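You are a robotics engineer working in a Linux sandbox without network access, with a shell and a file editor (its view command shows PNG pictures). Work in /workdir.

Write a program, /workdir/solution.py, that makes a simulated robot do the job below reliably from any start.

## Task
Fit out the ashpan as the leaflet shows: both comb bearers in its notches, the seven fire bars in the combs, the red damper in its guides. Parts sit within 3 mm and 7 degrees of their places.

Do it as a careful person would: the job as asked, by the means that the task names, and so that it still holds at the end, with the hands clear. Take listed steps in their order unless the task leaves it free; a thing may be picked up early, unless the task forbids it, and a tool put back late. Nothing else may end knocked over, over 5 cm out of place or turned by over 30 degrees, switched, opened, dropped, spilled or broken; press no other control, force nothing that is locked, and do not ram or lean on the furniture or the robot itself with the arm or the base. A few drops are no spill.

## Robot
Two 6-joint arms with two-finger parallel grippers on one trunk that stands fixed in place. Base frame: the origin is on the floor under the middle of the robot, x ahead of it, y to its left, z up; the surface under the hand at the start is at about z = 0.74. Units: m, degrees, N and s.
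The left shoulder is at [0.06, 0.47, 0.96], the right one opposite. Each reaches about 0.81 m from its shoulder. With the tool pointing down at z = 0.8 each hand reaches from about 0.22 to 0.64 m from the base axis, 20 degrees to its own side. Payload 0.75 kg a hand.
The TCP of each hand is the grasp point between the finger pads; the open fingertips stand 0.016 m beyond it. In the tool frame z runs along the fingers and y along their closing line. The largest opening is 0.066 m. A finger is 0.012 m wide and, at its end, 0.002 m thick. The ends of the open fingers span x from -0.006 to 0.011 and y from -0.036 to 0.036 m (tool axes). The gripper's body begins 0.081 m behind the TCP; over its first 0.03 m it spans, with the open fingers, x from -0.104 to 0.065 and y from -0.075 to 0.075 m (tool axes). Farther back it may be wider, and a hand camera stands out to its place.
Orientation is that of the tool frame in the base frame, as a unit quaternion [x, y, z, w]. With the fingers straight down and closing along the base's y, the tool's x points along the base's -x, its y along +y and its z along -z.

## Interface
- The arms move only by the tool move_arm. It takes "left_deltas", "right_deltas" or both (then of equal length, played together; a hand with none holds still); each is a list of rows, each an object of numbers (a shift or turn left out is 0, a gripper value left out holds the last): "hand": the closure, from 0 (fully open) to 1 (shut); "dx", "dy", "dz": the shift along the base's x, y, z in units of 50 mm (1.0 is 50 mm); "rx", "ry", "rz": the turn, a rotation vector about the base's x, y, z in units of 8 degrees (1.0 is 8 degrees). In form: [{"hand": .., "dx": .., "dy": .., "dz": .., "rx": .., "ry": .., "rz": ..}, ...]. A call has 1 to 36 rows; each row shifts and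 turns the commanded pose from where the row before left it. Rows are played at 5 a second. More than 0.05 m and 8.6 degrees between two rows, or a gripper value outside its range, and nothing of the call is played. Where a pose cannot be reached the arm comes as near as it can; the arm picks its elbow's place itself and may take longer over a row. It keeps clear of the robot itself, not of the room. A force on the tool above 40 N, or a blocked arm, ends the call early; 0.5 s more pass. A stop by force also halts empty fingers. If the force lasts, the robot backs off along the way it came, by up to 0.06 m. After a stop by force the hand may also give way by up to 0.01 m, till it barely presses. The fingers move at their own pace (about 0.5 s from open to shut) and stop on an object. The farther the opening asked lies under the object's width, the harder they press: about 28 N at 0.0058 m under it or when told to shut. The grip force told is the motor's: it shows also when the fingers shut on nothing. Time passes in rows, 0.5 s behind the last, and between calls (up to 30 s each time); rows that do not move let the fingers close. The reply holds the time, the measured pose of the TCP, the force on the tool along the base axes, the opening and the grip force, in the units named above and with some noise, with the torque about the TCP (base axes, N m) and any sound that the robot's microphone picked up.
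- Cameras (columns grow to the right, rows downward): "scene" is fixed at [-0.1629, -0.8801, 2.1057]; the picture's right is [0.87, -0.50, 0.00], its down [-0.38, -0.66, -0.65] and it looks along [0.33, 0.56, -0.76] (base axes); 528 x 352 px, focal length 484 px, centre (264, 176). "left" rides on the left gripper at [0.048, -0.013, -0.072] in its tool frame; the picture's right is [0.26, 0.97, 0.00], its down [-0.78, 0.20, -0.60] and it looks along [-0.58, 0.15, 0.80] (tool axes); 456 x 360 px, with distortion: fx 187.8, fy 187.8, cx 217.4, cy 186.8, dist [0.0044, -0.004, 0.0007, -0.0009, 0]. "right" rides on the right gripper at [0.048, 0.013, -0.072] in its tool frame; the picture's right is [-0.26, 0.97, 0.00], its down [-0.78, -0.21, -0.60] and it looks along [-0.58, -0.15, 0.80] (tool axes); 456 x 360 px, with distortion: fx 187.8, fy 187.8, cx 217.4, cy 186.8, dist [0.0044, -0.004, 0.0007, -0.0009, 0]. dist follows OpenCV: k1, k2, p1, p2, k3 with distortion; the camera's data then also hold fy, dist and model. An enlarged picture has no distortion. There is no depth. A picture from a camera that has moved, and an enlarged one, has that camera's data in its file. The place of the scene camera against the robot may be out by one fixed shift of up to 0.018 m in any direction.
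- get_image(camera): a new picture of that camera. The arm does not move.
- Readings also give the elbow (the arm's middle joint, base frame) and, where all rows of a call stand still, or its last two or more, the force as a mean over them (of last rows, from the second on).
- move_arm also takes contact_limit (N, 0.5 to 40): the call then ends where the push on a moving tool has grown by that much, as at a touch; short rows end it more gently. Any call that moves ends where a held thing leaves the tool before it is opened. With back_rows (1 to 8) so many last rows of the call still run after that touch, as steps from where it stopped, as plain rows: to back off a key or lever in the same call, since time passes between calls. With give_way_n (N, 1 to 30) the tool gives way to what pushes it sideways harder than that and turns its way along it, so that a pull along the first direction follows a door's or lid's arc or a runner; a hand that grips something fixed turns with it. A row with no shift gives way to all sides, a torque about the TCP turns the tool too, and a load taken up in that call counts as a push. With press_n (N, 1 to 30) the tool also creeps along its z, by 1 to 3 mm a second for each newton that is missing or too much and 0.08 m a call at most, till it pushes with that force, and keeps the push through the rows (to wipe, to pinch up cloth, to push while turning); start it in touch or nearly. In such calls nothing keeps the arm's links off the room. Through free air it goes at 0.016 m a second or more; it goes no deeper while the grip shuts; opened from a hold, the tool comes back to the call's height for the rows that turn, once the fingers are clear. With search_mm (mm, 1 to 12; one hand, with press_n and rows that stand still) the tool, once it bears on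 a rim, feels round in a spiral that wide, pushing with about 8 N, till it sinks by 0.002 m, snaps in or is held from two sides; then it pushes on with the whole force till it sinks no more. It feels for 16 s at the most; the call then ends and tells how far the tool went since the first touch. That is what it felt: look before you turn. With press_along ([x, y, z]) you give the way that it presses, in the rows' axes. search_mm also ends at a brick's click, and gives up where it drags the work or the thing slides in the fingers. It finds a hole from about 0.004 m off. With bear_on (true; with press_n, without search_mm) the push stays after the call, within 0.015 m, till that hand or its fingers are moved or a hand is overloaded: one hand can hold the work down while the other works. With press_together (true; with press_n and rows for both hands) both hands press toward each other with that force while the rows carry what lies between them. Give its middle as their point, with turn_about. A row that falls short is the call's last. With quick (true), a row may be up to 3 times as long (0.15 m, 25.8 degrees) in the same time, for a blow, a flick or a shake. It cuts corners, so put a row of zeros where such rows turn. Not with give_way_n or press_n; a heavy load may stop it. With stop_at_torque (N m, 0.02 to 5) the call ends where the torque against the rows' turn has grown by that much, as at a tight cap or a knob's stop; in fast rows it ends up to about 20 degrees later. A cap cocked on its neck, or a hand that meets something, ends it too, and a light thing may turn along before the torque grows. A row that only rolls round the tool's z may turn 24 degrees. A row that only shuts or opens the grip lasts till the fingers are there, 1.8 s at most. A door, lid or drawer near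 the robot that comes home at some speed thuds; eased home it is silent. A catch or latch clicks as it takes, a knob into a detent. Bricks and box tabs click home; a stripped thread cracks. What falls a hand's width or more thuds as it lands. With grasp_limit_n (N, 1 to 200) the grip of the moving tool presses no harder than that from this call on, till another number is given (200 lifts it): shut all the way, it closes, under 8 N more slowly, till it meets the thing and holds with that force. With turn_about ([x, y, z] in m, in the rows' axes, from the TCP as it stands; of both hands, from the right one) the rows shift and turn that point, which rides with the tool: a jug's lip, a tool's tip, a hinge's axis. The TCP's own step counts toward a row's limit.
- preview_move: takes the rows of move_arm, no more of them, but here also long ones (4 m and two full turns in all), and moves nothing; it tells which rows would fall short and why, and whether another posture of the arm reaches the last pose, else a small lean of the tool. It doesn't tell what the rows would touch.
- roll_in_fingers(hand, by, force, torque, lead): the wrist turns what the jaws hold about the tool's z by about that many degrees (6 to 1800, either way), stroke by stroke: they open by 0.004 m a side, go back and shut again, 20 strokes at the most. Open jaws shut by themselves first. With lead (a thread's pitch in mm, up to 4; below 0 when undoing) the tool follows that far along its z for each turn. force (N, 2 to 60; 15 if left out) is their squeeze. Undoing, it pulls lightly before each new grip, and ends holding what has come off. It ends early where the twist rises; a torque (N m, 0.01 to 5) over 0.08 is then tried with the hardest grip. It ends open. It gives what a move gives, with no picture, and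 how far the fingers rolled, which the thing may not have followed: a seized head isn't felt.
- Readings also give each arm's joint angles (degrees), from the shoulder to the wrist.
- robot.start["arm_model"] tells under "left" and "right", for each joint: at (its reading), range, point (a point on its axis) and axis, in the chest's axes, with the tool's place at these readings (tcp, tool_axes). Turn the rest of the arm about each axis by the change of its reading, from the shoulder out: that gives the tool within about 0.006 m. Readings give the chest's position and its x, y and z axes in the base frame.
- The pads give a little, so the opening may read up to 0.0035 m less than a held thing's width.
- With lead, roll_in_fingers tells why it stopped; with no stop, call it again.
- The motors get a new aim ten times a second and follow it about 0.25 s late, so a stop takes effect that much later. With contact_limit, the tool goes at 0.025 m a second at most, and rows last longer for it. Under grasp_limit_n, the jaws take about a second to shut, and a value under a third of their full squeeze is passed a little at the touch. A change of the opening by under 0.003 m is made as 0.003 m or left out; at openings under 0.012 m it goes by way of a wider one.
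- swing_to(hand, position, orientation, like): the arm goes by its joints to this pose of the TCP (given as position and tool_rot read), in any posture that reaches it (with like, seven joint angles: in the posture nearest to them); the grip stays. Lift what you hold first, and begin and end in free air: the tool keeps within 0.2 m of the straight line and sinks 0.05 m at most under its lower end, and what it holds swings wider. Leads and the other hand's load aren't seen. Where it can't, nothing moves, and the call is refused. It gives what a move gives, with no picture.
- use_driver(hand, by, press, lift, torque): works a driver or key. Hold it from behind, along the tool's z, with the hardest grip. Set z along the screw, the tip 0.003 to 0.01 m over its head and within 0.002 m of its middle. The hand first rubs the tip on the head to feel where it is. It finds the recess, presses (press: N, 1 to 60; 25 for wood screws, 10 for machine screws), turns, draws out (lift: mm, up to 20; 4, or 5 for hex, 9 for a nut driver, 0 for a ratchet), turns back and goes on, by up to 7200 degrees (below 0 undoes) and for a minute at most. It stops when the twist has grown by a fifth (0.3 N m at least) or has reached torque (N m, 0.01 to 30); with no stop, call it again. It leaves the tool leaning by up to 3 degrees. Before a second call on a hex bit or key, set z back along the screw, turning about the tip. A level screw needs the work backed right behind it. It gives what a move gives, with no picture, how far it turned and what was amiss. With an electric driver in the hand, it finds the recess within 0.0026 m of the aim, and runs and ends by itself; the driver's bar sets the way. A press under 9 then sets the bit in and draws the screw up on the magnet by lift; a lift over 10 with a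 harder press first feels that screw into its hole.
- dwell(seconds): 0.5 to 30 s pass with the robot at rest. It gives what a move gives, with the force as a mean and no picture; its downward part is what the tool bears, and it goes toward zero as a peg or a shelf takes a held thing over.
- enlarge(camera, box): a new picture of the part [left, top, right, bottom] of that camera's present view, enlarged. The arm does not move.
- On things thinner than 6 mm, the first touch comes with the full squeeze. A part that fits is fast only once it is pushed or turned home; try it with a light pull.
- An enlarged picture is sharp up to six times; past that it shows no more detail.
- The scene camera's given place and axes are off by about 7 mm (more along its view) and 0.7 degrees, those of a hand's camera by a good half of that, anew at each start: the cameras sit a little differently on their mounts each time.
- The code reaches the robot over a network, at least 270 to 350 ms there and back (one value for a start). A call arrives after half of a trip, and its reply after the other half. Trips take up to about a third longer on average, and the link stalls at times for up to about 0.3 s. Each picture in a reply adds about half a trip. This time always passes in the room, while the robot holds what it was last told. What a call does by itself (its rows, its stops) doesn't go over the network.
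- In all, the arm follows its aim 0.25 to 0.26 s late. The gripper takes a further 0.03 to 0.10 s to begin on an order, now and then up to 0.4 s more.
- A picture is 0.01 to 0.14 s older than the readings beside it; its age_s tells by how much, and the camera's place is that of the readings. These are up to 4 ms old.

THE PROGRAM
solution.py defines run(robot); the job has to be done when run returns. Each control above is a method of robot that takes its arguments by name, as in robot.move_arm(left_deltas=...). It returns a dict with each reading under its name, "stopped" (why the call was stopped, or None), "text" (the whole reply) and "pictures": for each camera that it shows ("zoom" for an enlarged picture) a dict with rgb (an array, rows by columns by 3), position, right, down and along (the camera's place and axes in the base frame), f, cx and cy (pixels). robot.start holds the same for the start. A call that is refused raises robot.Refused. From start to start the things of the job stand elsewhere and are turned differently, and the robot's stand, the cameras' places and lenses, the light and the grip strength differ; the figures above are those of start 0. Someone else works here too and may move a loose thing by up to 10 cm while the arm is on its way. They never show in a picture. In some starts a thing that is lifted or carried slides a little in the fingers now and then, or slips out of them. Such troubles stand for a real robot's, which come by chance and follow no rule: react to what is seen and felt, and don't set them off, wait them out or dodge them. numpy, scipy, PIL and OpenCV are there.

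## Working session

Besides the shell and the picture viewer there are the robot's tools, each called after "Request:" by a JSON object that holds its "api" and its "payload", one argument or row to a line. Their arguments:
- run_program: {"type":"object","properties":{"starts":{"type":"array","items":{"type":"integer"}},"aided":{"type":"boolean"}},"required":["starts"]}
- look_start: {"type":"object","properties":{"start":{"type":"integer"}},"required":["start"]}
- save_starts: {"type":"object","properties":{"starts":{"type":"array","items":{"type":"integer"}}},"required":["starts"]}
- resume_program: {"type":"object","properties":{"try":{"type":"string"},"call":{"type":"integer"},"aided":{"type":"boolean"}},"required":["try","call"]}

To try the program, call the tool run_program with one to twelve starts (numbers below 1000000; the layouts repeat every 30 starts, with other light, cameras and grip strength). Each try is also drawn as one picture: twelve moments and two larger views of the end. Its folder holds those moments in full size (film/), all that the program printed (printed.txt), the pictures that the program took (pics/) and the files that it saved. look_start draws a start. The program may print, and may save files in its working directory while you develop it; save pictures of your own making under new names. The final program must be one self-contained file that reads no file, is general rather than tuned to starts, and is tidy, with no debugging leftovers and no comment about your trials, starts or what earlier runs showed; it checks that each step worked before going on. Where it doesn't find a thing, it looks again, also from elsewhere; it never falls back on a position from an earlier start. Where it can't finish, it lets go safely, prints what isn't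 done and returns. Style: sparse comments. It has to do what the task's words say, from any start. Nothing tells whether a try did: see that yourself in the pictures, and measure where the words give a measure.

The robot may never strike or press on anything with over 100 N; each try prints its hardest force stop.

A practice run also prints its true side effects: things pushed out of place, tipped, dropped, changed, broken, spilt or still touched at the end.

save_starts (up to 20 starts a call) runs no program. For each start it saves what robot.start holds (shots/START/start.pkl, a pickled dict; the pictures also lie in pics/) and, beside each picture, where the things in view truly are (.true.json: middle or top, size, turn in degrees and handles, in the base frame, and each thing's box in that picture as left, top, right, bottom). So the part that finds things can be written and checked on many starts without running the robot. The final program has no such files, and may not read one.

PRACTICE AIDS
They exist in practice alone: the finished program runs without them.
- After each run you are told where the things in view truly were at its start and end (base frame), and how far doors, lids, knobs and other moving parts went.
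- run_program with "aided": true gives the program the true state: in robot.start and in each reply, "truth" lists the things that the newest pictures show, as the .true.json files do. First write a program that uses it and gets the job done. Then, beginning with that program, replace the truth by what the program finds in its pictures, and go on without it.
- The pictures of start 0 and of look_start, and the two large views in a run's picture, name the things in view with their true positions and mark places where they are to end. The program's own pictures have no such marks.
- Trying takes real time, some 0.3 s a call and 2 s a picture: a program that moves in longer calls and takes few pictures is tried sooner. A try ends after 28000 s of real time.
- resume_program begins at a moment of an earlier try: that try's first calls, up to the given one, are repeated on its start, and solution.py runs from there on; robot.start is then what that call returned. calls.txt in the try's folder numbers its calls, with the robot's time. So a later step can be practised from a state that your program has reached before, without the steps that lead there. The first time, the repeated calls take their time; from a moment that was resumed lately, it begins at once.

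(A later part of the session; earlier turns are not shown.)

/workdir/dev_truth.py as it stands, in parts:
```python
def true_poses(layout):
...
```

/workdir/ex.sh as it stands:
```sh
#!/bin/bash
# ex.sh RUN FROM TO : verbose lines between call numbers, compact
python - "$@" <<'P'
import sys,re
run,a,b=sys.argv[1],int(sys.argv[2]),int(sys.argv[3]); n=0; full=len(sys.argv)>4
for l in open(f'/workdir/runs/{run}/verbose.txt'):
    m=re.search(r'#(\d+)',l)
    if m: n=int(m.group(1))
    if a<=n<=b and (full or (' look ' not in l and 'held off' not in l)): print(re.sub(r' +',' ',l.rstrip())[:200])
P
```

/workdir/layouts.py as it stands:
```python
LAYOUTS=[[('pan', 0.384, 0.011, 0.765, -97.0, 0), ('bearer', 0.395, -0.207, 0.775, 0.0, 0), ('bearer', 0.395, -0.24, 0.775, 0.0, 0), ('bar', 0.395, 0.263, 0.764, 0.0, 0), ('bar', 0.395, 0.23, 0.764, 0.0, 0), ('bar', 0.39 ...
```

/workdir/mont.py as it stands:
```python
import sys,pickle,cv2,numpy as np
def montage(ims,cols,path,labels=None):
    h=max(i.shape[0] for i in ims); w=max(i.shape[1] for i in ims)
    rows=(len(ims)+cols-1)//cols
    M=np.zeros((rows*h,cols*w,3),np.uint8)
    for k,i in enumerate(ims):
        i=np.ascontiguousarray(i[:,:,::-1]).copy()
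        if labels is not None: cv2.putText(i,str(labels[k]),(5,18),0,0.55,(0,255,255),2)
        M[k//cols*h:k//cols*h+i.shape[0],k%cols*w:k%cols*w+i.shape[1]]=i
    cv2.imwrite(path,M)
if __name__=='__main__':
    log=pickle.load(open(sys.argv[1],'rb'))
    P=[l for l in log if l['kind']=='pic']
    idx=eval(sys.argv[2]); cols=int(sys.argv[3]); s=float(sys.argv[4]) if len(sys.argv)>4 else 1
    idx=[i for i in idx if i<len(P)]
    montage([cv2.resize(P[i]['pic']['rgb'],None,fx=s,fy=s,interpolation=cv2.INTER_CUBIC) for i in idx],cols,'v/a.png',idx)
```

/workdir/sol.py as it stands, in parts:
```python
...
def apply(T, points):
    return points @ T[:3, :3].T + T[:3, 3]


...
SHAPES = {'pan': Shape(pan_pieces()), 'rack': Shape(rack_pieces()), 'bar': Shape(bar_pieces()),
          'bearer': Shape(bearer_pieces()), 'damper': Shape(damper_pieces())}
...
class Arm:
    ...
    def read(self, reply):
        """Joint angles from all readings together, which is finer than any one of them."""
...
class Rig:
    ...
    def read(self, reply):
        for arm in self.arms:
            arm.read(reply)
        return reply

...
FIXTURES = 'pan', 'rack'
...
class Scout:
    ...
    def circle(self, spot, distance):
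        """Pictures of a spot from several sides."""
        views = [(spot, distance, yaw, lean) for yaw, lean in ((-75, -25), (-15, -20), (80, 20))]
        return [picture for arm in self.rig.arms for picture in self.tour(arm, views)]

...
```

```bash
cd /workdir && python t_put.py 4 "[298]"; python t_put.py 12 "[318]"; python t_put.py 9 "[207,298]"; grep -n watch runs/020_start4/verbose.txt | head -8;  grep -n watch runs/020_start12/verbose.txt | head -8
```

```text
   #302 r 0.70/169 pan 0.82 off [ 0.  -0.   0.2  2.5 -2.2  1.3] seat [ 2.   0.6 52.6  2.6  1.3 -0.1]
   #303 rz 0.81/245 pan 0.81 off [ 0.1 -0.   0.   3.7 -2.3  1.8] seat [ 2.   0.2 52.7  3.8  1.3  0. ]
   #304 l 0.79/128 pan 0.83 off [-0.   0.1  0.2  3.6 -2.2  2. ] seat [ 1.5 -0.1 53.   3.9  1.2 -0.3]
   #306 r 0.80/121 pan 0.85 off [-0.3  0.   0.9  3.9 -2.2  2.1] seat [-1.1  0.   9.9  0.5  0.1  0.1]
   #307 rz 0.78/179 pan 0.88 off [-0.4  0.   0.7  3.9 -2.2  2.1] seat [-1.3  0.  10.   0.5  0.1  0.1]
   #308 l 0.71/128 pan 0.84 off [-0.4  0.1  0.3  4.  -2.3  2.1] seat [-1.7  0.1  9.8  0.6  0.1  0.1]
   #310 r 0.77/122 pan 0.83 off [-0.4  0.1  0.4  4.1 -2.2  2.1] seat [-0.9 -0.7 10.5  0.4  0.   0.1]
   #311 rz 0.81/179 pan 0.85 off [-0.2  0.   0.2  4.1 -2.1  2.2] seat [-0.9 -0.7 10.7  0.4 -0.   0.1]
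   #312 l 0.73/128 pan 0.82 off [-0.3  0.1  0.1  4.2 -2.2  2.2] seat [-1.1 -0.5 10.8  0.5 -0.1  0.1]
   #314 r 0.84/96 pan 0.83 off [-0.2  0.1  0.3  4.2 -2.3  2.2] seat [-0.1 -0.2  1.1  0.2  0.2 -0.1]
   #315 rz 0.92/143 pan 0.82 off [-0.3  0.   0.2  4.1 -2.3  2.1] seat [-0.3 -0.2  1.2 -0.   0.1 -0. ]
   #316 l 0.79/128 pan 0.84 off [-0.4  0.1  0.2  4.1 -2.3  2.2] seat [-0.7 -0.   1.1  0.1  0.1 -0.1]
   #318 r 0.81/99 pan 0.83 off [-0.6  0.1  0.2  4.3 -2.3  2.3] seat [ 0.2  0.7  5.4 -0.5 -0.  -0.1]
   #319 rz 0.88/149 pan 0.81 off [-0.5  0.1  0.1  4.2 -2.2  2.2] seat [ 0.2  0.7  5.5 -0.6 -0.  -0.1]
   #320 l 0.84/199 pan 0.82 off [-0.6  0.1  0.1  3.2 -2.2  1.7] seat [ 0.   0.5  5.4 -1.7 -0.1 -0.2]
   #322 r 0.87/96 pan 0.83 off [ 0.   0.1  0.1  3.4 -2.1  1.8] seat [ 0.1 -0.5  0.1 -0.9  0.  -0.1]
   #323 rz 0.86/143 pan 0.82 off [ 0.2  0.1  0.1  3.6 -2.   1.9] seat [ 0.2 -0.4  0.2 -0.6 -0.  -0. ]
   #324 l 0.77/128 pan 0.85 off [ 0.   0.1 -0.1  3.7 -2.1  2. ] seat [ 0.3 -0.2  0.6 -0.4 -0.1  0. ]
   #328 l 0.75/128 pan 0.74 off [-1.5  0.1  0.2  3.8 -2.   2. ] seat [ 42.1   4.9 120.3  -0.3  55.1   6.7]
   #329 lz 0.81/71 pan 0.89 off [-1.5  0.1  0.1  3.8 -2.   2. ] seat [ 42.2   5.  120.3  -0.3  55.    6.7]
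   #331 l 0.85/132 pan 0.68 off [-2.5  0.   1.3  3.9 -2.6  2. ] seat [ 10.1  29.4 127.2 -26.9  46.8  62.5]
   #332 lz 0.94/72 pan 0.86 off [-3.1  0.1  2.5  4.  -3.6  2.3] seat [  9.5  28.6 126.1 -27.3  47.8  62. ]
   #334 l 0.91/131 pan 0.67 off [-1.5  0.3  1.5  3.9 -3.1  2.5] seat [-66.6  15.6 109.8   6.1  10.5 -16.4]
   #335 lz 0.96/117 pan 0.93 off [-2.6  0.5  3.3  3.2 -4.5  2.2] seat [-67.3  15.3 107.9   5.5  12.  -16.4]
   #338 r 0.88/51 pan 0.78 off [-0.5  0.7  1.1  3.2 -2.5  2.3] seat [470.7  -0.4 206.2 -23.   33.4  70. ]
   #339 rz 0.00/0 pan 0.89 off [-0.3  0.7  1.3  3.2 -2.5  2.3] seat [470.8  -0.3 206.  -23.   33.4  70. ]
   #341 r 0.00/0 pan 0.64 off [-0.4  0.7  1.2  3.2 -2.5  2.3] seat [471.2  -0.2 206.1 -23.1  33.4  70.1]
   #342 rz 0.00/0 pan 0.84 off [-0.3  0.7  1.3  3.2 -2.5  2.3] seat [471.2  -0.2 206.  -23.1  33.4  70.1]
   #344 r 0.00/0 pan 0.63 off [-0.3  0.7  1.3  3.2 -2.5  2.3] seat [471.4   0.  206.1 -23.1  33.4  70.1]
   #345 rz 0.00/0 pan 0.89 off [-0.2  0.7  1.3  3.2 -2.5  2.3] seat [471.5  -0.  206.1 -23.1  33.4  70.1]
   #349 r 0.75/174 pan 0.83 off [-0.5  0.7  0.3  3.7 -1.9  2.6] seat [ 0.5 -1.4 51.  -1.  -0.3 -0.5]
   #350 rz 0.81/248 pan 0.84 off [-0.3  0.7  0.6  4.5 -2.   2.4] seat [ 0.9 -1.2 50.9 -0.4 -0.2  0.1]
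   #351 l 0.66/206 pan 0.83 off [-0.4  0.3  0.1  4.1 -2.   2.4] seat [ 0.6 -1.4 50.9 -0.8 -0.3 -0.1]
   #353 r 0.78/125 pan 0.83 off [-0.6  0.3  0.5  4.2 -2.1  2.4] seat [-1.4 -0.7 11.1 -0.5  0.1 -0.3]
   #354 rz 0.81/182 pan 0.89 off [-0.6  0.2  0.6  4.1 -2.   2.3] seat [-1.4 -0.6 11.1 -0.6  0.  -0.3]
   #355 l 0.83/197 pan 0.80 off [-0.8  0.2  0.4  3.1 -2.1  1.8] seat [-1.9 -1.2 10.2 -1.8  0.1 -0.3]
   #357 r 0.84/104 pan 0.81 off [-0.4  0.2 -0.1  3.4 -2.   1.9] seat [-1.  -1.7  8.6 -0.7  0.1  0.1]
   #358 rz 0.87/151 pan 0.88 off [-0.3  0.1 -0.1  3.7 -2.   2. ] seat [-0.9 -1.6  8.7 -0.4  0.1  0.2]
   #359 l 0.75/127 pan 0.83 off [-0.3  0.1 -0.1  3.8 -2.   2. ] seat [-0.9 -1.5  9.1 -0.3 -0.   0.2]
   #361 r 0.63/123 pan 0.82 off [-0.2  0.   0.5  3.7 -2.2  1.9] seat [ 1.3  0.8 12.2  0.4 -0.2  0.4]
   #362 rz 0.80/184 pan 0.84 off [-0.1  0.   0.1  3.6 -2.1  1.8] seat [ 1.3  0.8 12.6  0.3 -0.2  0.4]
   #363 l 0.70/128 pan 0.83 off [-0.2  0.1  0.1  3.7 -2.2  1.9] seat [ 1.2  0.7 13.1  0.4 -0.4  0.3]
   #365 r 0.84/97 pan 0.84 off [-0.7  0.   0.3  3.8 -2.1  1.9] seat [ 0.7 -0.5  1.6  0.4 -0.3  0.1]
   #366 rz 0.92/144 pan 0.89 off [-0.7 -0.   0.3  3.9 -2.   1.9] seat [ 0.6 -0.5  1.6  0.5 -0.4  0.1]
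   #367 l 0.75/128 pan 0.86 off [-0.8  0.   0.1  3.9 -2.   2. ] seat [ 0.2 -0.1  1.1  0.6 -0.4  0.1]
   #369 r 0.89/97 pan 0.85 off [-0.   0.1  0.2  4.  -2.1  2.1] seat [-0.4 -1.   0.9  0.3  0.1  0.3]
   #370 rz 0.92/144 pan 0.85 off [-0.1  0.   0.   4.  -2.   2. ] seat [-0.5 -0.9  1.   0.3  0.1  0.4]
   #371 l 0.75/127 pan 0.84 off [-0.2  0.  -0.   4.1 -2.   2.1] seat [-0.6 -0.8  1.3  0.3  0.   0.4]
   #373 r 0.91/98 pan 0.81 off [-0.5  0.   0.1  4.2 -2.1  2.2] seat [-0.1  0.   3.8  0.6  0.2  0. ]
   #374 rz 0.88/146 pan 0.82 off [-0.3  0.   0.1  4.1 -2.   2.1] seat [0.1 0.  3.9 0.5 0.2 0. ]
   #375 l 0.71/128 pan 0.85 off [-0.4  0.1  0.   4.2 -2.   2.2] seat [ 0.   0.   4.   0.6  0.1 -0. ]
   #379 r 0.90/130 pan 0.85 off  seat [-1.2 -0.7  0.3  2.3  0.1  0.3]
   #380 rz 0.91/185 pan 0.84 off  seat [-0.7  0.  -0.1  2.   0.   0.2]
   #381 l 0.92/171 pan 0.75 off  seat [-0.8 -0.3  0.1  2.1  0.1  0.2]
4 298 re bar 4 range [3.2 0.8 3.4 1.4 2.7 0.8] held [ 0.   0.   4.   0.6  0.1 -0. ] end [-0.8 -0.3  0.1  2.1  0.1  0.2]
   #321 l 0.68/169 pan 0.78 off [-0.4 -0.7 -1.6 -2.4 -0.1 -1.4] seat [ 1.9 -0.8 51.  -0.7 -3.   0.1]
   #322 lz 0.70/250 pan 0.87 off [-0.3 -0.8 -2.   1.1 -0.4 -0.5] seat [ 1.7 -0.1 51.3  2.9 -2.7  0. ]
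   #323 r 0.85/84 pan 0.78 off [ 0.1 -0.4 -2.6  1.  -0.4 -0.1] seat [ 1.9  0.  51.2  2.9 -2.8 -0.5]
   #325 l 0.80/125 pan 0.80 off [ 0.1 -0.3 -2.7  1.8 -0.2  0.1] seat [ 2.7 -0.6 12.6  0.7 -1.  -0.1]
   #326 lz 0.88/186 pan 0.82 off [ 0.  -0.3 -2.7  2.6 -0.2  0.2] seat [ 2.6 -0.4 12.6  1.5 -1.  -0. ]
   #327 r 0.84/85 pan 0.84 off [-0.1 -0.2 -2.8  2.6 -0.3  0.2] seat [ 2.9  0.2 13.1  1.7 -1.1 -0.2]
   #329 l 0.84/124 pan 0.89 off [-0.  -0.1 -2.7  2.8 -0.2  0.3] seat [ 0.3  1.  12.1  0.1 -0.5  0.3]
   #330 lz 0.88/183 pan 0.83 off [ 0.1 -0.1 -2.7  3.1 -0.2  0.4] seat [ 0.4  1.  12.2  0.4 -0.5  0.3]
   #331 r 0.83/85 pan 0.82 off [ 0.  -0.  -2.7  3.  -0.2  0.3] seat [ 0.5  1.7 12.6  0.5 -0.7  0.2]
   #333 l 0.84/124 pan 0.89 off [ 0.1 -0.  -2.4  3.1 -0.3  0.4] seat [ 0.9  0.8 12.1  0.  -0.3  0.1]
   #334 lz 0.86/183 pan 0.85 off [ 0.1  0.  -2.5  3.1 -0.3  0.4] seat [ 0.8  0.7 12.2  0.  -0.3  0.1]
   #335 r 0.84/85 pan 0.82 off [-0.   0.  -2.5  3.1 -0.3  0.3] seat [ 1.   1.  12.4  0.1 -0.5  0.1]
   #337 l 0.83/123 pan 0.87 off [-0.3  0.1 -2.7  3.1 -0.3  0.4] seat [ 0.9 -0.6 12.  -0.3 -0.3  0.1]
   #338 lz 0.87/184 pan 0.83 off [-0.3  0.  -2.7  3.3 -0.3  0.4] seat [ 0.8 -0.5 12.1 -0.1 -0.3  0.1]
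   #339 r 0.85/85 pan 0.81 off [-0.4  0.1 -2.7  3.3 -0.3  0.3] seat [ 0.9  0.1 12.4 -0.  -0.4  0.1]
   #341 l 0.93/97 pan 0.89 off [ 0.3  0.1 -2.3  3.3 -0.2  0.4] seat [ 2.5  0.4  1.9 -0.2 -0.5  0.4]
   #342 lz 0.95/145 pan 1.00 off [ 0.2  0.  -2.3  3.3 -0.2  0.4] seat [ 2.3  0.4  2.  -0.2 -0.5  0.4]
   #343 r 0.87/85 pan 0.84 off [ 0.2  0.  -2.3  3.2 -0.3  0.4] seat [ 2.7  1.   2.  -0.1 -0.6  0.3]
   #345 l 0.92/98 pan 0.88 off [-0.   0.  -2.2  3.2 -0.3  0.4] seat [ 1.8 -0.6  0.9 -0.4 -0.3  0.3]
   #346 lz 0.96/144 pan 0.94 off [-0.3  0.  -2.4  3.1 -0.3  0.4] seat [ 1.4 -0.6  1.1 -0.5 -0.3  0.3]
   #347 r 0.92/86 pan 0.82 off [-0.4  0.1 -2.4  3.1 -0.3  0.3] seat [ 1.2 -0.4  1.1 -0.5 -0.4  0.3]
   #349 l 0.90/100 pan 0.88 off [-0.1  0.1 -2.4  3.  -0.3  0.3] seat [-2.3 -0.4  4.7 -0.3 -0.6  0.4]
   #350 lz 0.96/148 pan 0.97 off [-0.2  0.1 -2.6  3.1 -0.2  0.3] seat [-2.4 -0.4  4.8 -0.2 -0.6  0.4]
   #351 r 0.89/86 pan 0.87 off [-0.2  0.1 -2.6  3.  -0.3  0.3] seat [-2.4 -0.2  5.1 -0.1 -0.8  0.3]
   #356 l 0.86/75 pan 0.79 off [ 0.2  0.2 -3.8  2.9 -0.1  0.3] seat [ 32.8 362.  207.3   1.4  18.8   4.7]
   #357 lz 0.00/0 pan 0.87 off [ 0.2  0.1 -3.5  2.9 -0.1  0.3] seat [ 32.8 362.  207.1   1.4  18.8   4.7]
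   #359 l 0.00/0 pan 0.75 off [ 0.3  0.1 -3.4  2.9 -0.1  0.3] seat [ 33.3 362.2 206.9   1.3  18.8   4.6]
   #360 lz 0.00/0 pan 0.92 off [ 0.4  0.1 -3.3  2.9 -0.1  0.3] seat [ 33.3 362.3 206.9   1.3  18.8   4.6]
   #362 l 0.00/0 pan 0.67 off [ 0.4  0.1 -3.3  2.9 -0.1  0.3] seat [ 33.7 362.5 206.9   1.3  18.8   4.6]
   #363 lz 0.00/0 pan 0.81 off [ 0.4  0.1 -3.3  2.9 -0.1  0.3] seat [ 33.7 362.5 206.9   1.3  18.8   4.6]
   #366 r 0.86/83 pan 0.76 off [ 0.3 -0.  -2.3  2.8 -2.4  0.4] seat [ 24.3   7.9 121.1 -21.1  39.   61.4]
   #367 rz 0.86/52 pan 0.84 off [ 0.4 -0.  -2.8  2.8 -1.1  0.6] seat [ 24.6   8.4 121.4 -20.4  37.8  61.4]
   #369 r 0.83/84 pan 0.67 off [ 0.1 -0.1 -1.9  2.7 -1.2  0.6] seat [ 45.2 -35.  127.1   0.9  35.8   3.9]
   #370 rz 1.00/52 pan 0.90 off [ 0.3 -0.1 -2.5  2.7 -0.5  0.7] seat [ 45.7 -35.  127.5   0.9  35.1   3.9]
   #372 r 0.68/84 pan 0.67 off [ 0.3 -0.1 -2.7  2.7 -0.1  0.6] seat [  7.5  20.3 119.5  -2.4  -6.3 -89.7]
   #373 rz 0.92/50 pan 0.84 off [ 0.3 -0.1 -2.6  2.7 -0.   0.7] seat [  7.4  20.3 119.2  -2.5  -6.4 -89.8]
   #377 l 0.67/127 pan 0.80 off [ 0.8 -0.  -3.7  0.3  0.6  0.1] seat [ 2.6 -0.5 51.8 -2.5 -1.6 -0. ]
   #378 lz 0.89/239 pan 0.90 off [ 0.9 -0.  -3.7 -0.9  0.6 -0.3] seat [ 2.5 -0.6 51.8 -3.7 -1.7 -0. ]
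   #379 r 0.80/82 pan 0.85 off [ 0.8  0.  -3.9 -1.   0.5 -0.2] seat [ 2.8  0.2 52.2 -3.6 -1.8 -0.2]
   #381 l 0.79/97 pan 0.85 off [ 0.8  0.  -3.5 -0.9  0.5 -0.2] seat [ 1.6 -0.3 12.8 -1.5 -0.7  0.2]
   #382 lz 0.92/178 pan 0.96 off [ 0.7  0.1 -3.4 -0.9  0.5 -0.2] seat [ 1.4 -0.4 12.7 -1.5 -0.7  0.2]
   #383 r 0.90/83 pan 0.86 off [ 0.5  0.1 -3.3 -0.9  0.5 -0.3] seat [ 1.6 -0.6 12.4 -1.5 -0.8  0.2]
   #385 l 0.91/77 pan 0.88 off [ 0.3  0.1 -3.3 -1.   0.5 -0.3] seat [ 1.1 -0.4  2.8 -1.  -0.6  0.5]
   #386 lz 0.95/141 pan 0.95 off [ 0.3  0.2 -3.2 -1.   0.5 -0.3] seat [ 1.1 -0.4  2.8 -1.  -0.6  0.5]
   #387 r 0.90/84 pan 0.81 off [ 0.3  0.1 -3.3 -1.1  0.4 -0.3] seat [ 1.1 -0.4  2.4 -1.  -0.6  0.3]
   #391 l 0.93/100 pan 0.89 off  seat [ 0.7 -1.4  0.3 -3.8 -0.2  0.4]
   #392 lz 0.80/181 pan 0.98 off  seat [ 0.7 -0.4  0.  -1.3 -0.2  0.3]
   #393 r 0.91/170 pan 0.77 off  seat [ 0.9 -0.2  0.2 -1.5 -0.1 -0. ]
12 318 re bar 6 range [1.2 0.5 2.  4.4 3.  1. ] held [ 1.1 -0.4  2.4 -1.  -0.6  0.3] end [ 0.9 -0.2  0.2 -1.5 -0.1 -0. ]
   #210 r 0.17/168 pan 0.77 off [-0.4  0.2  3.2  1.  -3.3  0.3] seat [-1.3  0.1 50.7  0.1  0.4 -0.1]
   #211 rz 0.27/252 pan 0.93 off [-0.4  0.2  3.2  1.  -3.3  0.3] seat [-1.1 -0.2 50.7  0.1  0.4 -0.1]
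   #212 l 0.87/83 pan 0.91 off [  0.2   0.2   3.8   1.  -10.5  -0.1] seat [-0.1  0.8 50.1  0.3 -6.7  0.3]
   #214 r 0.56/166 pan 0.76 off [  1.9   0.1   3.5   3.1 -13.8   0.9] seat [ 2.2  0.9 11.8  0.5 -0.2  0.3]
   #215 rz 0.73/246 pan 0.94 off [  2.    0.1   3.5   3.  -13.9   0.9] seat [ 2.1  0.9 11.8  0.5 -0.2  0.2]
   #216 l 0.74/118 pan 0.95 off [  1.8   0.    3.4   2.8 -13.8   1.2] seat [ 2.9  0.6 11.4  0.6 -0.2 -0.2]
   #218 r 0.60/165 pan 0.78 off [  2.3   0.    3.7   2.9 -13.7   1.2] seat [ 0.6  0.1 11.9  0.2  0.3 -0.2]
   #219 rz 0.79/247 pan 0.93 off [  2.5   0.1   3.4   3.1 -13.7   1.3] seat [ 0.6  0.1 12.3 -0.   0.3 -0.2]
   #220 l 0.79/115 pan 0.95 off [  2.4   0.    3.3   2.9 -13.8   1.3] seat [ 0.5  0.4 12.6  0.3  0.3 -0.3]
   #222 r 0.74/158 pan 0.79 off [  2.2  -0.    3.5   3.3 -13.6   1.4] seat [-0.7  0.2  2.5 -0.1  0.5 -0.1]
   #223 rz 0.91/235 pan 0.93 off [  2.2   0.    3.5   3.1 -13.7   1.4] seat [-0.7  0.3  2.5  0.   0.4 -0.1]
   #224 l 0.79/116 pan 0.95 off [  2.2  -0.    3.4   3.  -13.8   1.3] seat [-0.8  0.4  2.6  0.2  0.4 -0.1]
   #228 r 0.92/185 pan 0.78 off  seat [-0.6 -0.  -0.1 -2.1  0.1 -0.1]
   #229 rz 0.96/276 pan 0.92 off  seat [-0.8  0.4  0.  -1.7  0.   0.1]
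   #230 l 0.78/180 pan 0.83 off  seat [-1.   0.5  0.1 -1.8 -0.   0.2]
9 207 re bar 3 range [2.3 0.2 0.5 2.3 3.4 1.6] held [-0.8  0.4  2.6  0.2  0.4 -0.1] end [-1.   0.5  0.1 -1.8 -0.   0.2]
   #301 l 0.66/156 pan 0.76 off [-0.7 -0.1 -0.4 -0.5 -3.2 -0. ] seat [-4.1  1.4 52.2 -0.1  2.5  0.1]
   #302 lz 0.85/228 pan 0.82 off [-0.6 -0.1 -0.2 -0.3 -3.2  0.1] seat [-4.   1.2 52.   0.2  2.4 -0.1]
   #303 r 0.72/121 pan 0.84 off [-0.7 -0.  -0.4 -0.3 -3.2  0.1] seat [-4.1  1.6 52.3  0.2  2.4 -0.1]
   #305 l 0.76/130 pan 0.82 off [-0.5 -0.   0.  -0.  -4.2  0.2] seat [-0.2  0.5 15.   0.4  1.2 -0.3]
   #306 lz 0.83/188 pan 0.55 off [-0.7  0.   0.   0.2 -4.3  0.3] seat [-0.3  0.5 14.9  0.7  1.2 -0.4]
   #307 r 0.85/122 pan 0.87 off [-0.9  0.1  0.1  0.1 -4.4  0.3] seat [-0.8  0.9 14.5  0.6  1.3 -0.4]
   #309 l 0.90/100 pan 0.91 off [-0.5  0.1  0.5 -0.1 -4.9  0.2] seat [-0.6 -0.2  0.6 -0.2  0.5 -0.2]
   #310 lz 0.84/148 pan 0.90 off [-0.6  0.1  0.5 -0.1 -4.8  0.2] seat [-0.7 -0.3  0.5 -0.2  0.4 -0.2]
   #311 r 0.84/122 pan 0.82 off [-0.7  0.1  0.3 -0.2 -4.8  0.1] seat [-0.9 -0.3  0.2 -0.4  0.4 -0.2]
   #313 l 0.94/104 pan 0.89 off [-0.4  0.1 -0.  -0.2 -5.3  0.1] seat [-0.6 -0.8  6.9 -1.8  0.7  0.2]
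   #314 lz 0.93/153 pan 0.00 off [-0.3  0.1 -0.1  0.  -5.6  0.2] seat [-0.7 -0.7  7.  -1.6  1.   0.2]
   #315 r 0.87/121 pan 0.84 off [-0.4  0.1 -0.2 -0.1 -5.7  0.2] seat [-0.8 -0.1  7.4 -1.7  1.   0.2]
   #317 l 0.87/97 pan 0.89 off [ 0.2  0.1  0.2  0.2 -5.7  0.3] seat [ 0.4 -0.4 -0.1 -0.6  0.   0. ]
   #318 lz 0.80/146 pan 0.61 off [ 0.1  0.1 -0.   0.3 -5.8  0.3] seat [ 0.2 -0.3  0.1 -0.5  0.1  0.1]
   #319 r 0.86/121 pan 0.82 off [-0.   0.1 -0.   0.2 -5.8  0.2] seat [ 0.1  0.2  0.8 -0.5  0.1  0. ]
   #323 l 0.81/126 pan 0.90 off  seat [ 0.3 -0.4 -0.5  1.8 -0.  -0.1]
   #324 lz 0.85/182 pan 0.76 off  seat [ 0.1 -0.1 -0.1 -0.1 -0.   0. ]
   #325 r 0.93/167 pan 0.85 off  seat [-0.   0.2  0.  -0.1 -0.1  0.2]
9 298 re bar 6 range [1.1 0.2 0.9 0.6 2.6 0.3] held [ 0.1  0.2  0.8 -0.5  0.1  0. ] end [-0.   0.2  0.  -0.1 -0.1  0.2]
74:  watch (array([-0.21, -0.9 , -0.39]), np.float64(0.25))
120:  watch (array([ 0.22,  0.9 , -0.39]), np.float64(0.25))
159:  watch (array([-0.14, -0.91, -0.39]), np.float64(0.32))
212:  watch (array([-0.13, -0.91, -0.39]), np.float64(0.32))
301:  watch (array([ 0.09,  0.92, -0.39]), np.float64(0.32))
341:  watch (array([ 0.11,  0.91, -0.4 ]), np.float64(0.25))
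406:  watch (array([ 0.1 ,  0.91, -0.4 ]), np.float64(0.25))
492:  watch (array([ 0.18, -0.9 , -0.4 ]), np.float64(0.25))
75:  watch (array([-0.38, -0.7 , -0.61]), np.float64(0.25))
114:  watch (array([ 0.13,  0.91, -0.39]), np.float64(0.32))
153:  watch (array([ 0.04,  0.92, -0.39]), np.float64(0.25))
218:  watch (array([-0.07, -0.92, -0.38]), np.float64(0.25))
257:  watch (array([ 0.02,  0.92, -0.39]), np.float64(0.25))
303:  watch (array([-0.06, -0.92, -0.39]), np.float64(0.25))
342:  watch (array([ 0.03,  0.92, -0.39]), np.float64(0.25))
383:  watch (array([ 0.01, -0.93, -0.38]), np.float64(0.25))
```

```bash
cd /workdir && for r in 0 13 10 12; do echo == $r; grep '!!' runs/020_start$r/verbose.txt | cut -c1-120 | uniq -c -f2 | head -14; done; ./ex.sh 020_start13 520 700 | tail -32
```

```text
== 0
      1 !! #234 Looking again: a move was stopped: stopped in row 6 (left hand): the held thing left the tool; the commanded pos
      1 !! #293 Looking again: fire bar 2 does not go down into its place
      1 !! #393 Looking again: fire bar 4 does not go down into its place
      3 !! #427 Looking again: a bar is not where it was expected
      1 !! #532 Looking again: fire bar 1 does not go down into its place
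      9 !! #550 Looking again: a bar is not where it was expected
      9 !! #709 Looking again: the left arm finds no clear way
      1 !! #714 Not done: fire bar 4, fire bar 5, fire bar 6, fire bar 7, damper
== 13
      1 !! #177 Looking again: fire bar 1 does not sit right
      1 !! #207 Looking again: the fingers do not get down beside a bar
      1 !! #262 Looking again: fire bar 2 does not sit right
      1 !! #320 Looking again: fire bar 3 does not sit right
      2 !! #341 Looking again: no grip takes a bar to its seat
      1 !! #412 Looking again: fire bar 4 does not go down into its place
      1 !! #450 Looking again: a bearer is not where it was expected
      1 !! #452 Looking again: a move was stopped: stopped in row 8 (right hand): the arm was blocked; the commanded pose is now
      1 !! #454 Looking again: a move was stopped: stopped in row 7 (right hand): the held thing left the tool; the commanded po
      1 !! #586 Looking again: a bearer is not where it was expected
     14 !! #661 Looking again: the right arm finds no clear way
      1 !! #999 The right hand stays where it is: the right arm finds no clear way
      1 !! #999 Not done: comb bearer 1, fire bar 1, fire bar 2, fire bar 3, fire bar 4, fire bar 5, fire bar 6, fire bar 7, d
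== 10
      1 !! #217 Looking again: fire bar 3 does not sit right
      1 !! #239 Looking again: no grip takes a bar to its seat
      1 !! #296 Looking again: fire bar 4 does not sit right
      5 !! #346 Looking again: no grip takes a bar to its seat
      1 !! #622 Looking again: damper does not sit right
      5 !! #644 Looking again: no grip takes a bar to its seat
      3 !! #744 Looking again: no grip takes a bearer to its seat
      3 !! #964 Looking again: no grip takes a bar to its seat
      1 !! #1094 Looking again: fire bar 3 is not in its place
      1 !! #1160 Looking again: damper does not sit right
      1 !! #1181 Looking again: no grip takes a bar to its seat
      1 !! #1221 Looking again: fire bar 5 is not in its place
      1 !! #1241 Looking again: no grip takes a damper to its seat
      1 !! #1242 Not done: damper
== 12
      1 !! #172 Looking again: a move was stopped: stopped in row 5 (left hand): the held thing left the tool; the commanded pos
      1 !! #351 Looking again: fire bar 6 does not go down into its place
      1 !! #432 Looking again: fire bar 7 does not go down into its place
      1 !! #493 Looking again: fire bar 7 does not sit right
      1 !! #514 Looking again: no grip takes a bar to its seat
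      1 !! #566 Looking again: fire bar 6 does not sit right
      1 !! #656 Looking again: comb bearer 1 is not in its place
      2 !! #676 Looking again: no grip takes a bearer to its seat
      1 !! #822 Looking again: no bearer is in sight
      1 !! #896 Looking again: no grip takes a bar to its seat
      1 !! #958 Looking again: fire bar 5 does not go down into its place
      1 !! #1020 Looking again: fire bar 2 is not in its place
      2 !! #1040 Looking again: no grip takes a bar to its seat
      1 !! #1116 Looking again: fire bar 2 does not go down into its place
 #587 reach r z 129.3 miss [-1.33 -1.15 -5.99] F [2.6 2. 0.4] gap 7.5
 #589 gap l 66.0 -> 65.7 0.1 t 1009.1
 review pan0:0.72 rac1:0.48 rac2:0.70 bea3:0.75 bea4:0.60 bar6:0.87 bar8:nan bar10:nan bar11:nan dam12:nan
 adopt 1500 bar5 [527. -43. 778.] [60. 19. 76.]
 review bar5:0.83
 adopt 800 bar7 [493. -26. 773.] [ 32. -17. 105.]
 review bar7:0.71
 searched; missing ['bar'] cpu 156 mem 728
 review pan0:0.74 rac1:0.63 rac2:0.69 bea3:0.65 bea4:0.66 bar5:0.80 bar6:0.84 bar7:0.75 bar8:0.81 bar10:0.75 bar11:0.83 dam12:0.66
 adopt 1500 bar9 [545. -58. 763.] [ 16. -13. -112.]
 review bar9:0.62
 searched; missing [] cpu 176 mem 765
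PUT #660 comb bearer 1 right
!! #661 Looking again: the right arm finds no clear way
 review pan0:0.72 rac1:0.46 rac2:0.70 bea3:0.59 bea4:0.62 bar6:0.87 bar8:0.87 bar10:nan bar11:nan dam12:nan
 adopt 1500 bar5 [526. -44. 777.] [60. 20. 75.]
 adopt 1500 bar7 [494. -28. 773.] [ 29. -17. 105.]
 review bar5:0.84 bar7:0.66
 adopt 800 bar9 [535. -50. 771.] [73. 17. 67.]
 review bar9:0.75
 searched; missing [] cpu 185 mem 765
PUT #677 comb bearer 1 right
!! #677 Looking again: the right arm finds no clear way
 review pan0:0.72 rac1:0.47 rac2:0.70 bea3:0.59 bea4:0.61 bar6:0.85 bar8:0.87 bar10:nan bar11:nan dam12:nan
 adopt 1500 bar5 [527. -44. 777.] [60. 21. 75.]
 adopt 1500 bar7 [494. -27. 772.] [ 29. -17. 105.]
 review bar5:0.83 bar7:0.73
 adopt 800 bar9 [534. -51. 773.] [72. 17. 67.]
 review bar9:0.71
 searched; missing [] cpu 194 mem 765
PUT #694 comb bearer 1 right
!! #694 Looking again: the right arm finds no clear way
```

```bash
cd /workdir && (python t_plan.py "range(0,15)" > v/p1.txt 2>&1 &) ; python t_plan.py "range(15,30)" > v/p2.txt 2>&1; sleep 5; cat v/p1.txt v/p2.txt | cut -c1-260; cat dev_truth.py; head -c 1500 layouts.py
```

```text
0 3s r o-0 l15 | r o-10 l28 g7 | l o0 l15 | l o-0 l15 | l o-0 l15 | l o-0 l15 | l o0 l15 | r o-0 l15 | r o-0 l15 | r o-0 l15
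1 3s r o-0 l15 | r o-10 l28 g7 | l o-0 l15 | l o-0 l15 | l o-0 l15 | l o-0 l15 | r o-0 l15 | r o-0 l15 | FAIL [0.21 0.37] picks 30 puts 114 | r o-0 l15
2 2s r o0 l15 | r o-21 l28 => o21 l-40 | l o0 l15 | l o0 l15 | l o0 l28 | l o-0 l28 | l o-24 l28 | r o0 l15 | r o0 l15 | r o-0 l15
3 3s r o-21 l28 => o21 l-40 | r o0 l15 | l o12 l28 | l o-0 l28 g7 | l o-0 l15 | l o-0 l15 | l o0 l15 | r o0 l28 g7 | r o0 l15 | FAIL [ 0.45 -0.22] picks 40 puts 42
4 2s r o-0 l15 | r o-21 l15 g7 | l o0 l15 | l o-12 l15 | l o0 l28 | l o0 l28 | l o-12 l28 | r o-0 l15 | r o-0 l28 | r o-0 l15
5 3s r o-0 l15 | r o10 l-28 g5 | l o-0 l15 | l o-0 l15 | l o-0 l15 | l o-0 l15 | l o-0 l15 | r o-0 l15 | r o-0 l15 | r o-0 l15
6 2s r o-0 l28 | r o-10 l28 g7 | l o-0 l15 | l o-0 l15 | l o-0 l15 | l o0 l15 | l o-0 l15 | r o0 l15 | r o0 l15 | r o-0 l28
7 3s r o-10 l28 g7 | r o-0 l15 | l o-0 l28 | l o-0 l15 | l o0 l15 | l o-0 l15 | l o0 l15 | r o-0 l15 | r o-0 l15 | r o-0 l28
8 3s FAIL [ 0.45 -0.19] picks 62 puts 0 | FAIL [ 0.52 -0.25] picks 51 puts 98 | r o-24 l28 => o-24 l40 | l o-0 l28 | l o0 l28 | l o0 l28 | l o0 l28 | l o-0 l28 | l o-0 l28 | FAIL [ 0.45 -0.22] picks 40 puts 0
9 2s r o-21 l15 g5 | r o-10 l28 g7 | l o-0 l15 | l o-0 l15 | l o-0 l15 | l o-0 l15 | l o-0 l15 | r o0 l15 | r o0 l15 | r o-0 l28
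10 3s r o-0 l-0 | r o-21 l28 => o21 l-40 | l o-0 l15 g7 | l o-0 l15 | r o-0 l15 | r o-0 l15 | l o-0 l15 | l o-0 l15 | l o-0 l15 | r o-0 l15
11 2s r o-10 l28 g7 | FAIL [ 0.53 -0.25] picks 50 puts 34 | l o0 l15 | l o-0 l15 | l o-0 l15 | l o-0 l15 | l o-0 l28 | r o0 l28 | r o0 l28 | r o-0 l15
12 3s r o-10 l28 g7 | r o-0 l15 | l o-0 l15 | l o-0 l15 | l o-0 l15 | l o0 l15 | l o0 l15 | r o-0 l15 | r o-0 l15 | r o-0 l15
13 2s r o-0 l28 | r o-10 l28 g7 | r o-0 l15 | r o-0 l15 | l o-0 l28 | l o0 l28 | l o12 l28 | l o-0 l28 | l o-0 l28 | r o-0 l28
14 3s r o-21 l28 => o21 l-40 | FAIL [ 0.4  -0.31] picks 54 puts 140 | r o-0 l15 | r o-0 l15 | l o-0 l28 | l o-0 l28 | l o-0 l15 | l o0 l15 | l o-0 l15 | FAIL [ 0.4  -0.27] picks 42 puts 24
15 3s r o0 l-28 | r o-10 l28 g7 | l o-0 l-0 | l o-0 l-0 | r o24 l-40 => o-24 l28 | l o-0 l15 | l o-0 l15 | l o-0 l15 | l o0 l28 g7 | r o0 l-28
16 2s r o-0 l15 | r o-21 l28 | l o-0 l15 | l o-0 l15 | l o-0 l15 | l o-0 l15 | l o-0 l15 | r o0 l15 | r o-0 l15 | r o-0 l15
17 2s r o-21 l15 g7 | FAIL [ 0.47 -0.11] picks 44 puts 30 | l o0 l15 | l o-0 l15 | l o0 l15 | l o-0 l28 | l o-12 l28 | r o0 l15 | r o0 l15 | r o-0 l15
18 7s r o-10 l28 g7 | r o-21 l28 => o21 l-40 | l o0 l28 | l o-12 l28 | l o-12 l40 | FAIL [ 0.45 -0.17] picks 59 puts 0 | FAIL [ 0.45 -0.14] picks 55 puts 0 | FAIL [0.45 0.2 ] picks 63 puts 0 | FAIL [0.38 0.31] picks 52 puts 0 | r o-0 l28
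19 2s r o-10 l28 g7 | r o21 l-40 | l o-0 l15 | l o-0 l15 | l o0 l15 | l o-0 l15 | l o-0 l15 | l o0 l28 | r o0 l28 | r o-0 l28
20 3s r o0 l15 | r o-21 l28 => o21 l-40 | l o-0 l-0 | l o0 l15 | l o-0 l15 | l o0 l15 | l o-0 l15 | r o0 l15 | r o0 l15 | r o-0 l15
21 3s r o0 l28 | FAIL [ 0.46 -0.26] picks 47 puts 48 | l o0 l15 | l o-0 l15 | l o0 l15 | l o-0 l15 | l o-0 l15 | r o0 l28 | r o0 l15 | r o-0 l28
22 2s r o-0 l15 | r o-10 l28 g7 | l o-0 l15 | l o-0 l15 | l o-0 l15 g7 | l o-0 l15 | l o0 l15 | r o-0 l15 | r o-0 l15 | r o-0 l15
23 2s r o-0 l15 | r o-10 l28 g7 | l o0 l15 | l o-0 l15 | l o-0 l15 | l o-0 l15 | l o-0 l28 | r o-0 l15 | r o-0 l15 | r o-0 l15
24 4s r o-21 l28 => o21 l-40 | FAIL [ 0.36 -0.2 ] picks 70 puts 124 | l o-0 l15 | l o-0 l15 | l o-0 l15 | l o0 l15 | l o-0 l15 | r o0 l28 g7 | l o0 l15 | FAIL [ 0.34 -0.17] picks 42 puts 42
25 5s r o-10 l28 g7 | r o-0 l15 | r o-0 l15 | l o12 l28 g7 | l o-0 l28 | l o-0 l15 | l o-0 l15 | l o0 l15 | FAIL [ 0.37 -0.1 ] picks 63 puts 108 | r o-8 l28
26 2s r o-0 l15 | r o-10 l28 g7 | l o-0 l15 | l o-0 l15 | l o-0 l15 | l o0 l15 | l o-0 l28 | r o-0 l15 | r o-0 l15 | r o-0 l15
27 2s r o-10 l28 g7 | r o-0 l15 | r o-0 l15 | r o-0 l15 | r o24 l-40 | l o-0 l40 | l o-12 l28 | l o-0 l28 | l o-0 l28 | r o-8 l28
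28 5s r o-21 l15 g7 | r o-21 l15 g5 | l o0 l15 | l o0 l15 | l o-0 l15 | l o-0 l28 | r o0 l15 g7 | r o-0 l15 | FAIL [0.45 0.08] picks 45 puts 70 | r o-0 l15
29 3s r o0 l15 | r o-21 l28 => o21 l-40 | l o-0 l15 | l o-0 l15 | l o0 l15 | l o-0 l15 | l o0 l15 | r o0 l28 | r o0 l15 | r o-0 l15

def true_poses(layout):
    out=[]
    for k,x,y,z,yaw,tilt in LAYOUTS[layout]:
        h={'pan':-25,'bar':14,'bearer':12.5,'damper':34}[k]
        T=pose((x,y,z),(0,0,yaw*DEG))
        if tilt>60: T=T@pose(turn=(82*DEG*{18:1,25:-1}[layout],0,0))
        out.append((k,T@pose((0,.0035*(k=='pan'),h*MM))))
    d=[l for l in LAYOUTS[layout] if l[0]=='damper'][0]
    out+=[('rack',pose((d[1],d[2]+.066+dy,TABLE))) for dy in (0,.404)]
    return out
def seed(job,layout):
    todo=list(job.rig.things)
    for k,T in true_poses(layout):
        t=[t for t in todo if t.kind==k][0]; todo.remove(t)
        t.reset(None,T,spread((1.5,1.5,.3),(.2,.2,1)) if k in('pan','rack') else spread((1.5,1.5,.5),(3,2,1))); t.known=True
    job.rig.backdrop=[]
    for t in job.rig.things:
        P=apply(t.pose(),t.shape.cloud); job.rig.backdrop.append((P[:,1].max(),P[:,1].min(),P[:,0].max()))
LAYOUTS=[[('pan', 0.384, 0.011, 0.765, -97.0, 0), ('bearer', 0.395, -0.207, 0.775, 0.0, 0), ('bearer', 0.395, -0.24, 0.775, 0.0, 0), ('bar', 0.395, 0.263, 0.764, 0.0, 0), ('bar', 0.395, 0.23, 0.764, 0.0, 0), ('bar', 0.395, 0.197, 0.764, 0.0, 0), ('bar', 0.31, 0.365, 0.754, 143.0, 2), ('bar', 0.395, 0.131, 0.764, 0.0, 0), ('bar', 0.395, -0.141, 0.764, 0.0, 0), ('bar', 0.395, -0.174, 0.764, 0.0, 0), ('damper', 0.395, -0.273, 0.782, 0.0, 0)], [('pan', 0.36, 0.028, 0.765, -83.0, 0), ('bearer', 0.345, -0.157, 0.775, 0.0, 0), ('bearer', 0.345, -0.19, 0.775, 0.0, 0), ('bar', 0.213, 0.371, 0.754, -74.0, 2), ('bar', 0.345, 0.28, 0.764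, 0.0, 0), ('bar', 0.345, 0.247, 0.764, 0.0, 0), ('bar', 0.345, 0.214, 0.764, 0.0, 0), ('bar', 0.345, 0.181, 0.764, 0.0, 0), ('bar', 0.345, -0.091, 0.764, 0.0, 0), ('bar', 0.345, -0.124, 0.764, 0.0, 0), ('damper', 0.345, -0.223, 0.782, 0.0, 0)], [('pan', 0.486, 0.003, 0.765, -84.0, 0), ('bearer', 0.495, -0.207, 0.775, 0.0, 0), ('bearer', 0.495, -0.24, 0.775, 0.0, 0), ('bar', 0.431, 0.372, 0.754, -44.0, 2), ('bar', 0.495, 0.23, 0.764, 0.0, 0), ('bar', 0.495, 0.197, 0.764, 0.0, 0), ('bar', 0.495, 0.164, 0.764, 0.0, 0), ('bar', 0.495, 0.131, 0.764, 0.0, 0), ('bar', 0.495, -0.141, 0.764, 0.0, 0), ('bar', 0.495, -0.174, 0.764, 0.0, 0), ('damper', 0.495, -0.273, 0.782, 0.0, 0)], [('pan', 0.474, 0.045, 0.765, -172.0, 0), ('bearer', 0.445, -0.157, 0.775, 0.0, 0), ('bearer', 0.445, -0.19, 0.775, 0.0, 0), ('bar', 0.501, 0.434, 0.754, -43.0, 2), ('bar', 0.445, 0.28,
```

```bash
cd /workdir && cat > t_map.py <<'E'
from sol import *
from layouts import LAYOUTS
exec(open('dev_truth.py').read())
import sys
from mont import montage
S=520
def px(p): return np.c_[(0.5-p[:,1])*S,(0.72-p[:,0])*S].astype(np.int32)
def topmap(items):
    im=np.full((int(.58*S),int(.88*S),3),235,np.uint8)
    for x in np.arange(.2,.7,.1): cv2.line(im,(0,int((.72-x)*S)),(999,int((.72-x)*S)),(200,200,200))
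    for y in np.arange(-.3,.5,.1): cv2.line(im,(int((.5-y)*S),0),(int((.5-y)*S),999),(200,200,200) if abs(y)>.01 else (120,120,120))
    col={'pan':(90,90,160),'rack':(190,150,90),'bar':(40,40,40),'bearer':(0,140,0),'damper':(220,0,0)}
    for k,T in sorted(items,key=lambda i:i[0] not in FIXTURES):
        for p in SHAPES[k].pieces: cv2.polylines(im,[cv2.convexHull(px(apply(T,p)))],True,col[k],1)
    for s in (1,-1): cv2.circle(im,tuple(px(np.array([[.06,.47*s]]))[0].tolist()),int(.6*S),(0,150,220))
    return im
if __name__=='__main__':
    L=eval(sys.argv[1]); montage([topmap(true_poses(l)) for l in L],3 if len(L)<=9 else 4,'v/a.png',L)
E
python t_map.py "[1,3,8,11,14,17,18,21,24,25,28,2]"
```

```text
(no output)
```

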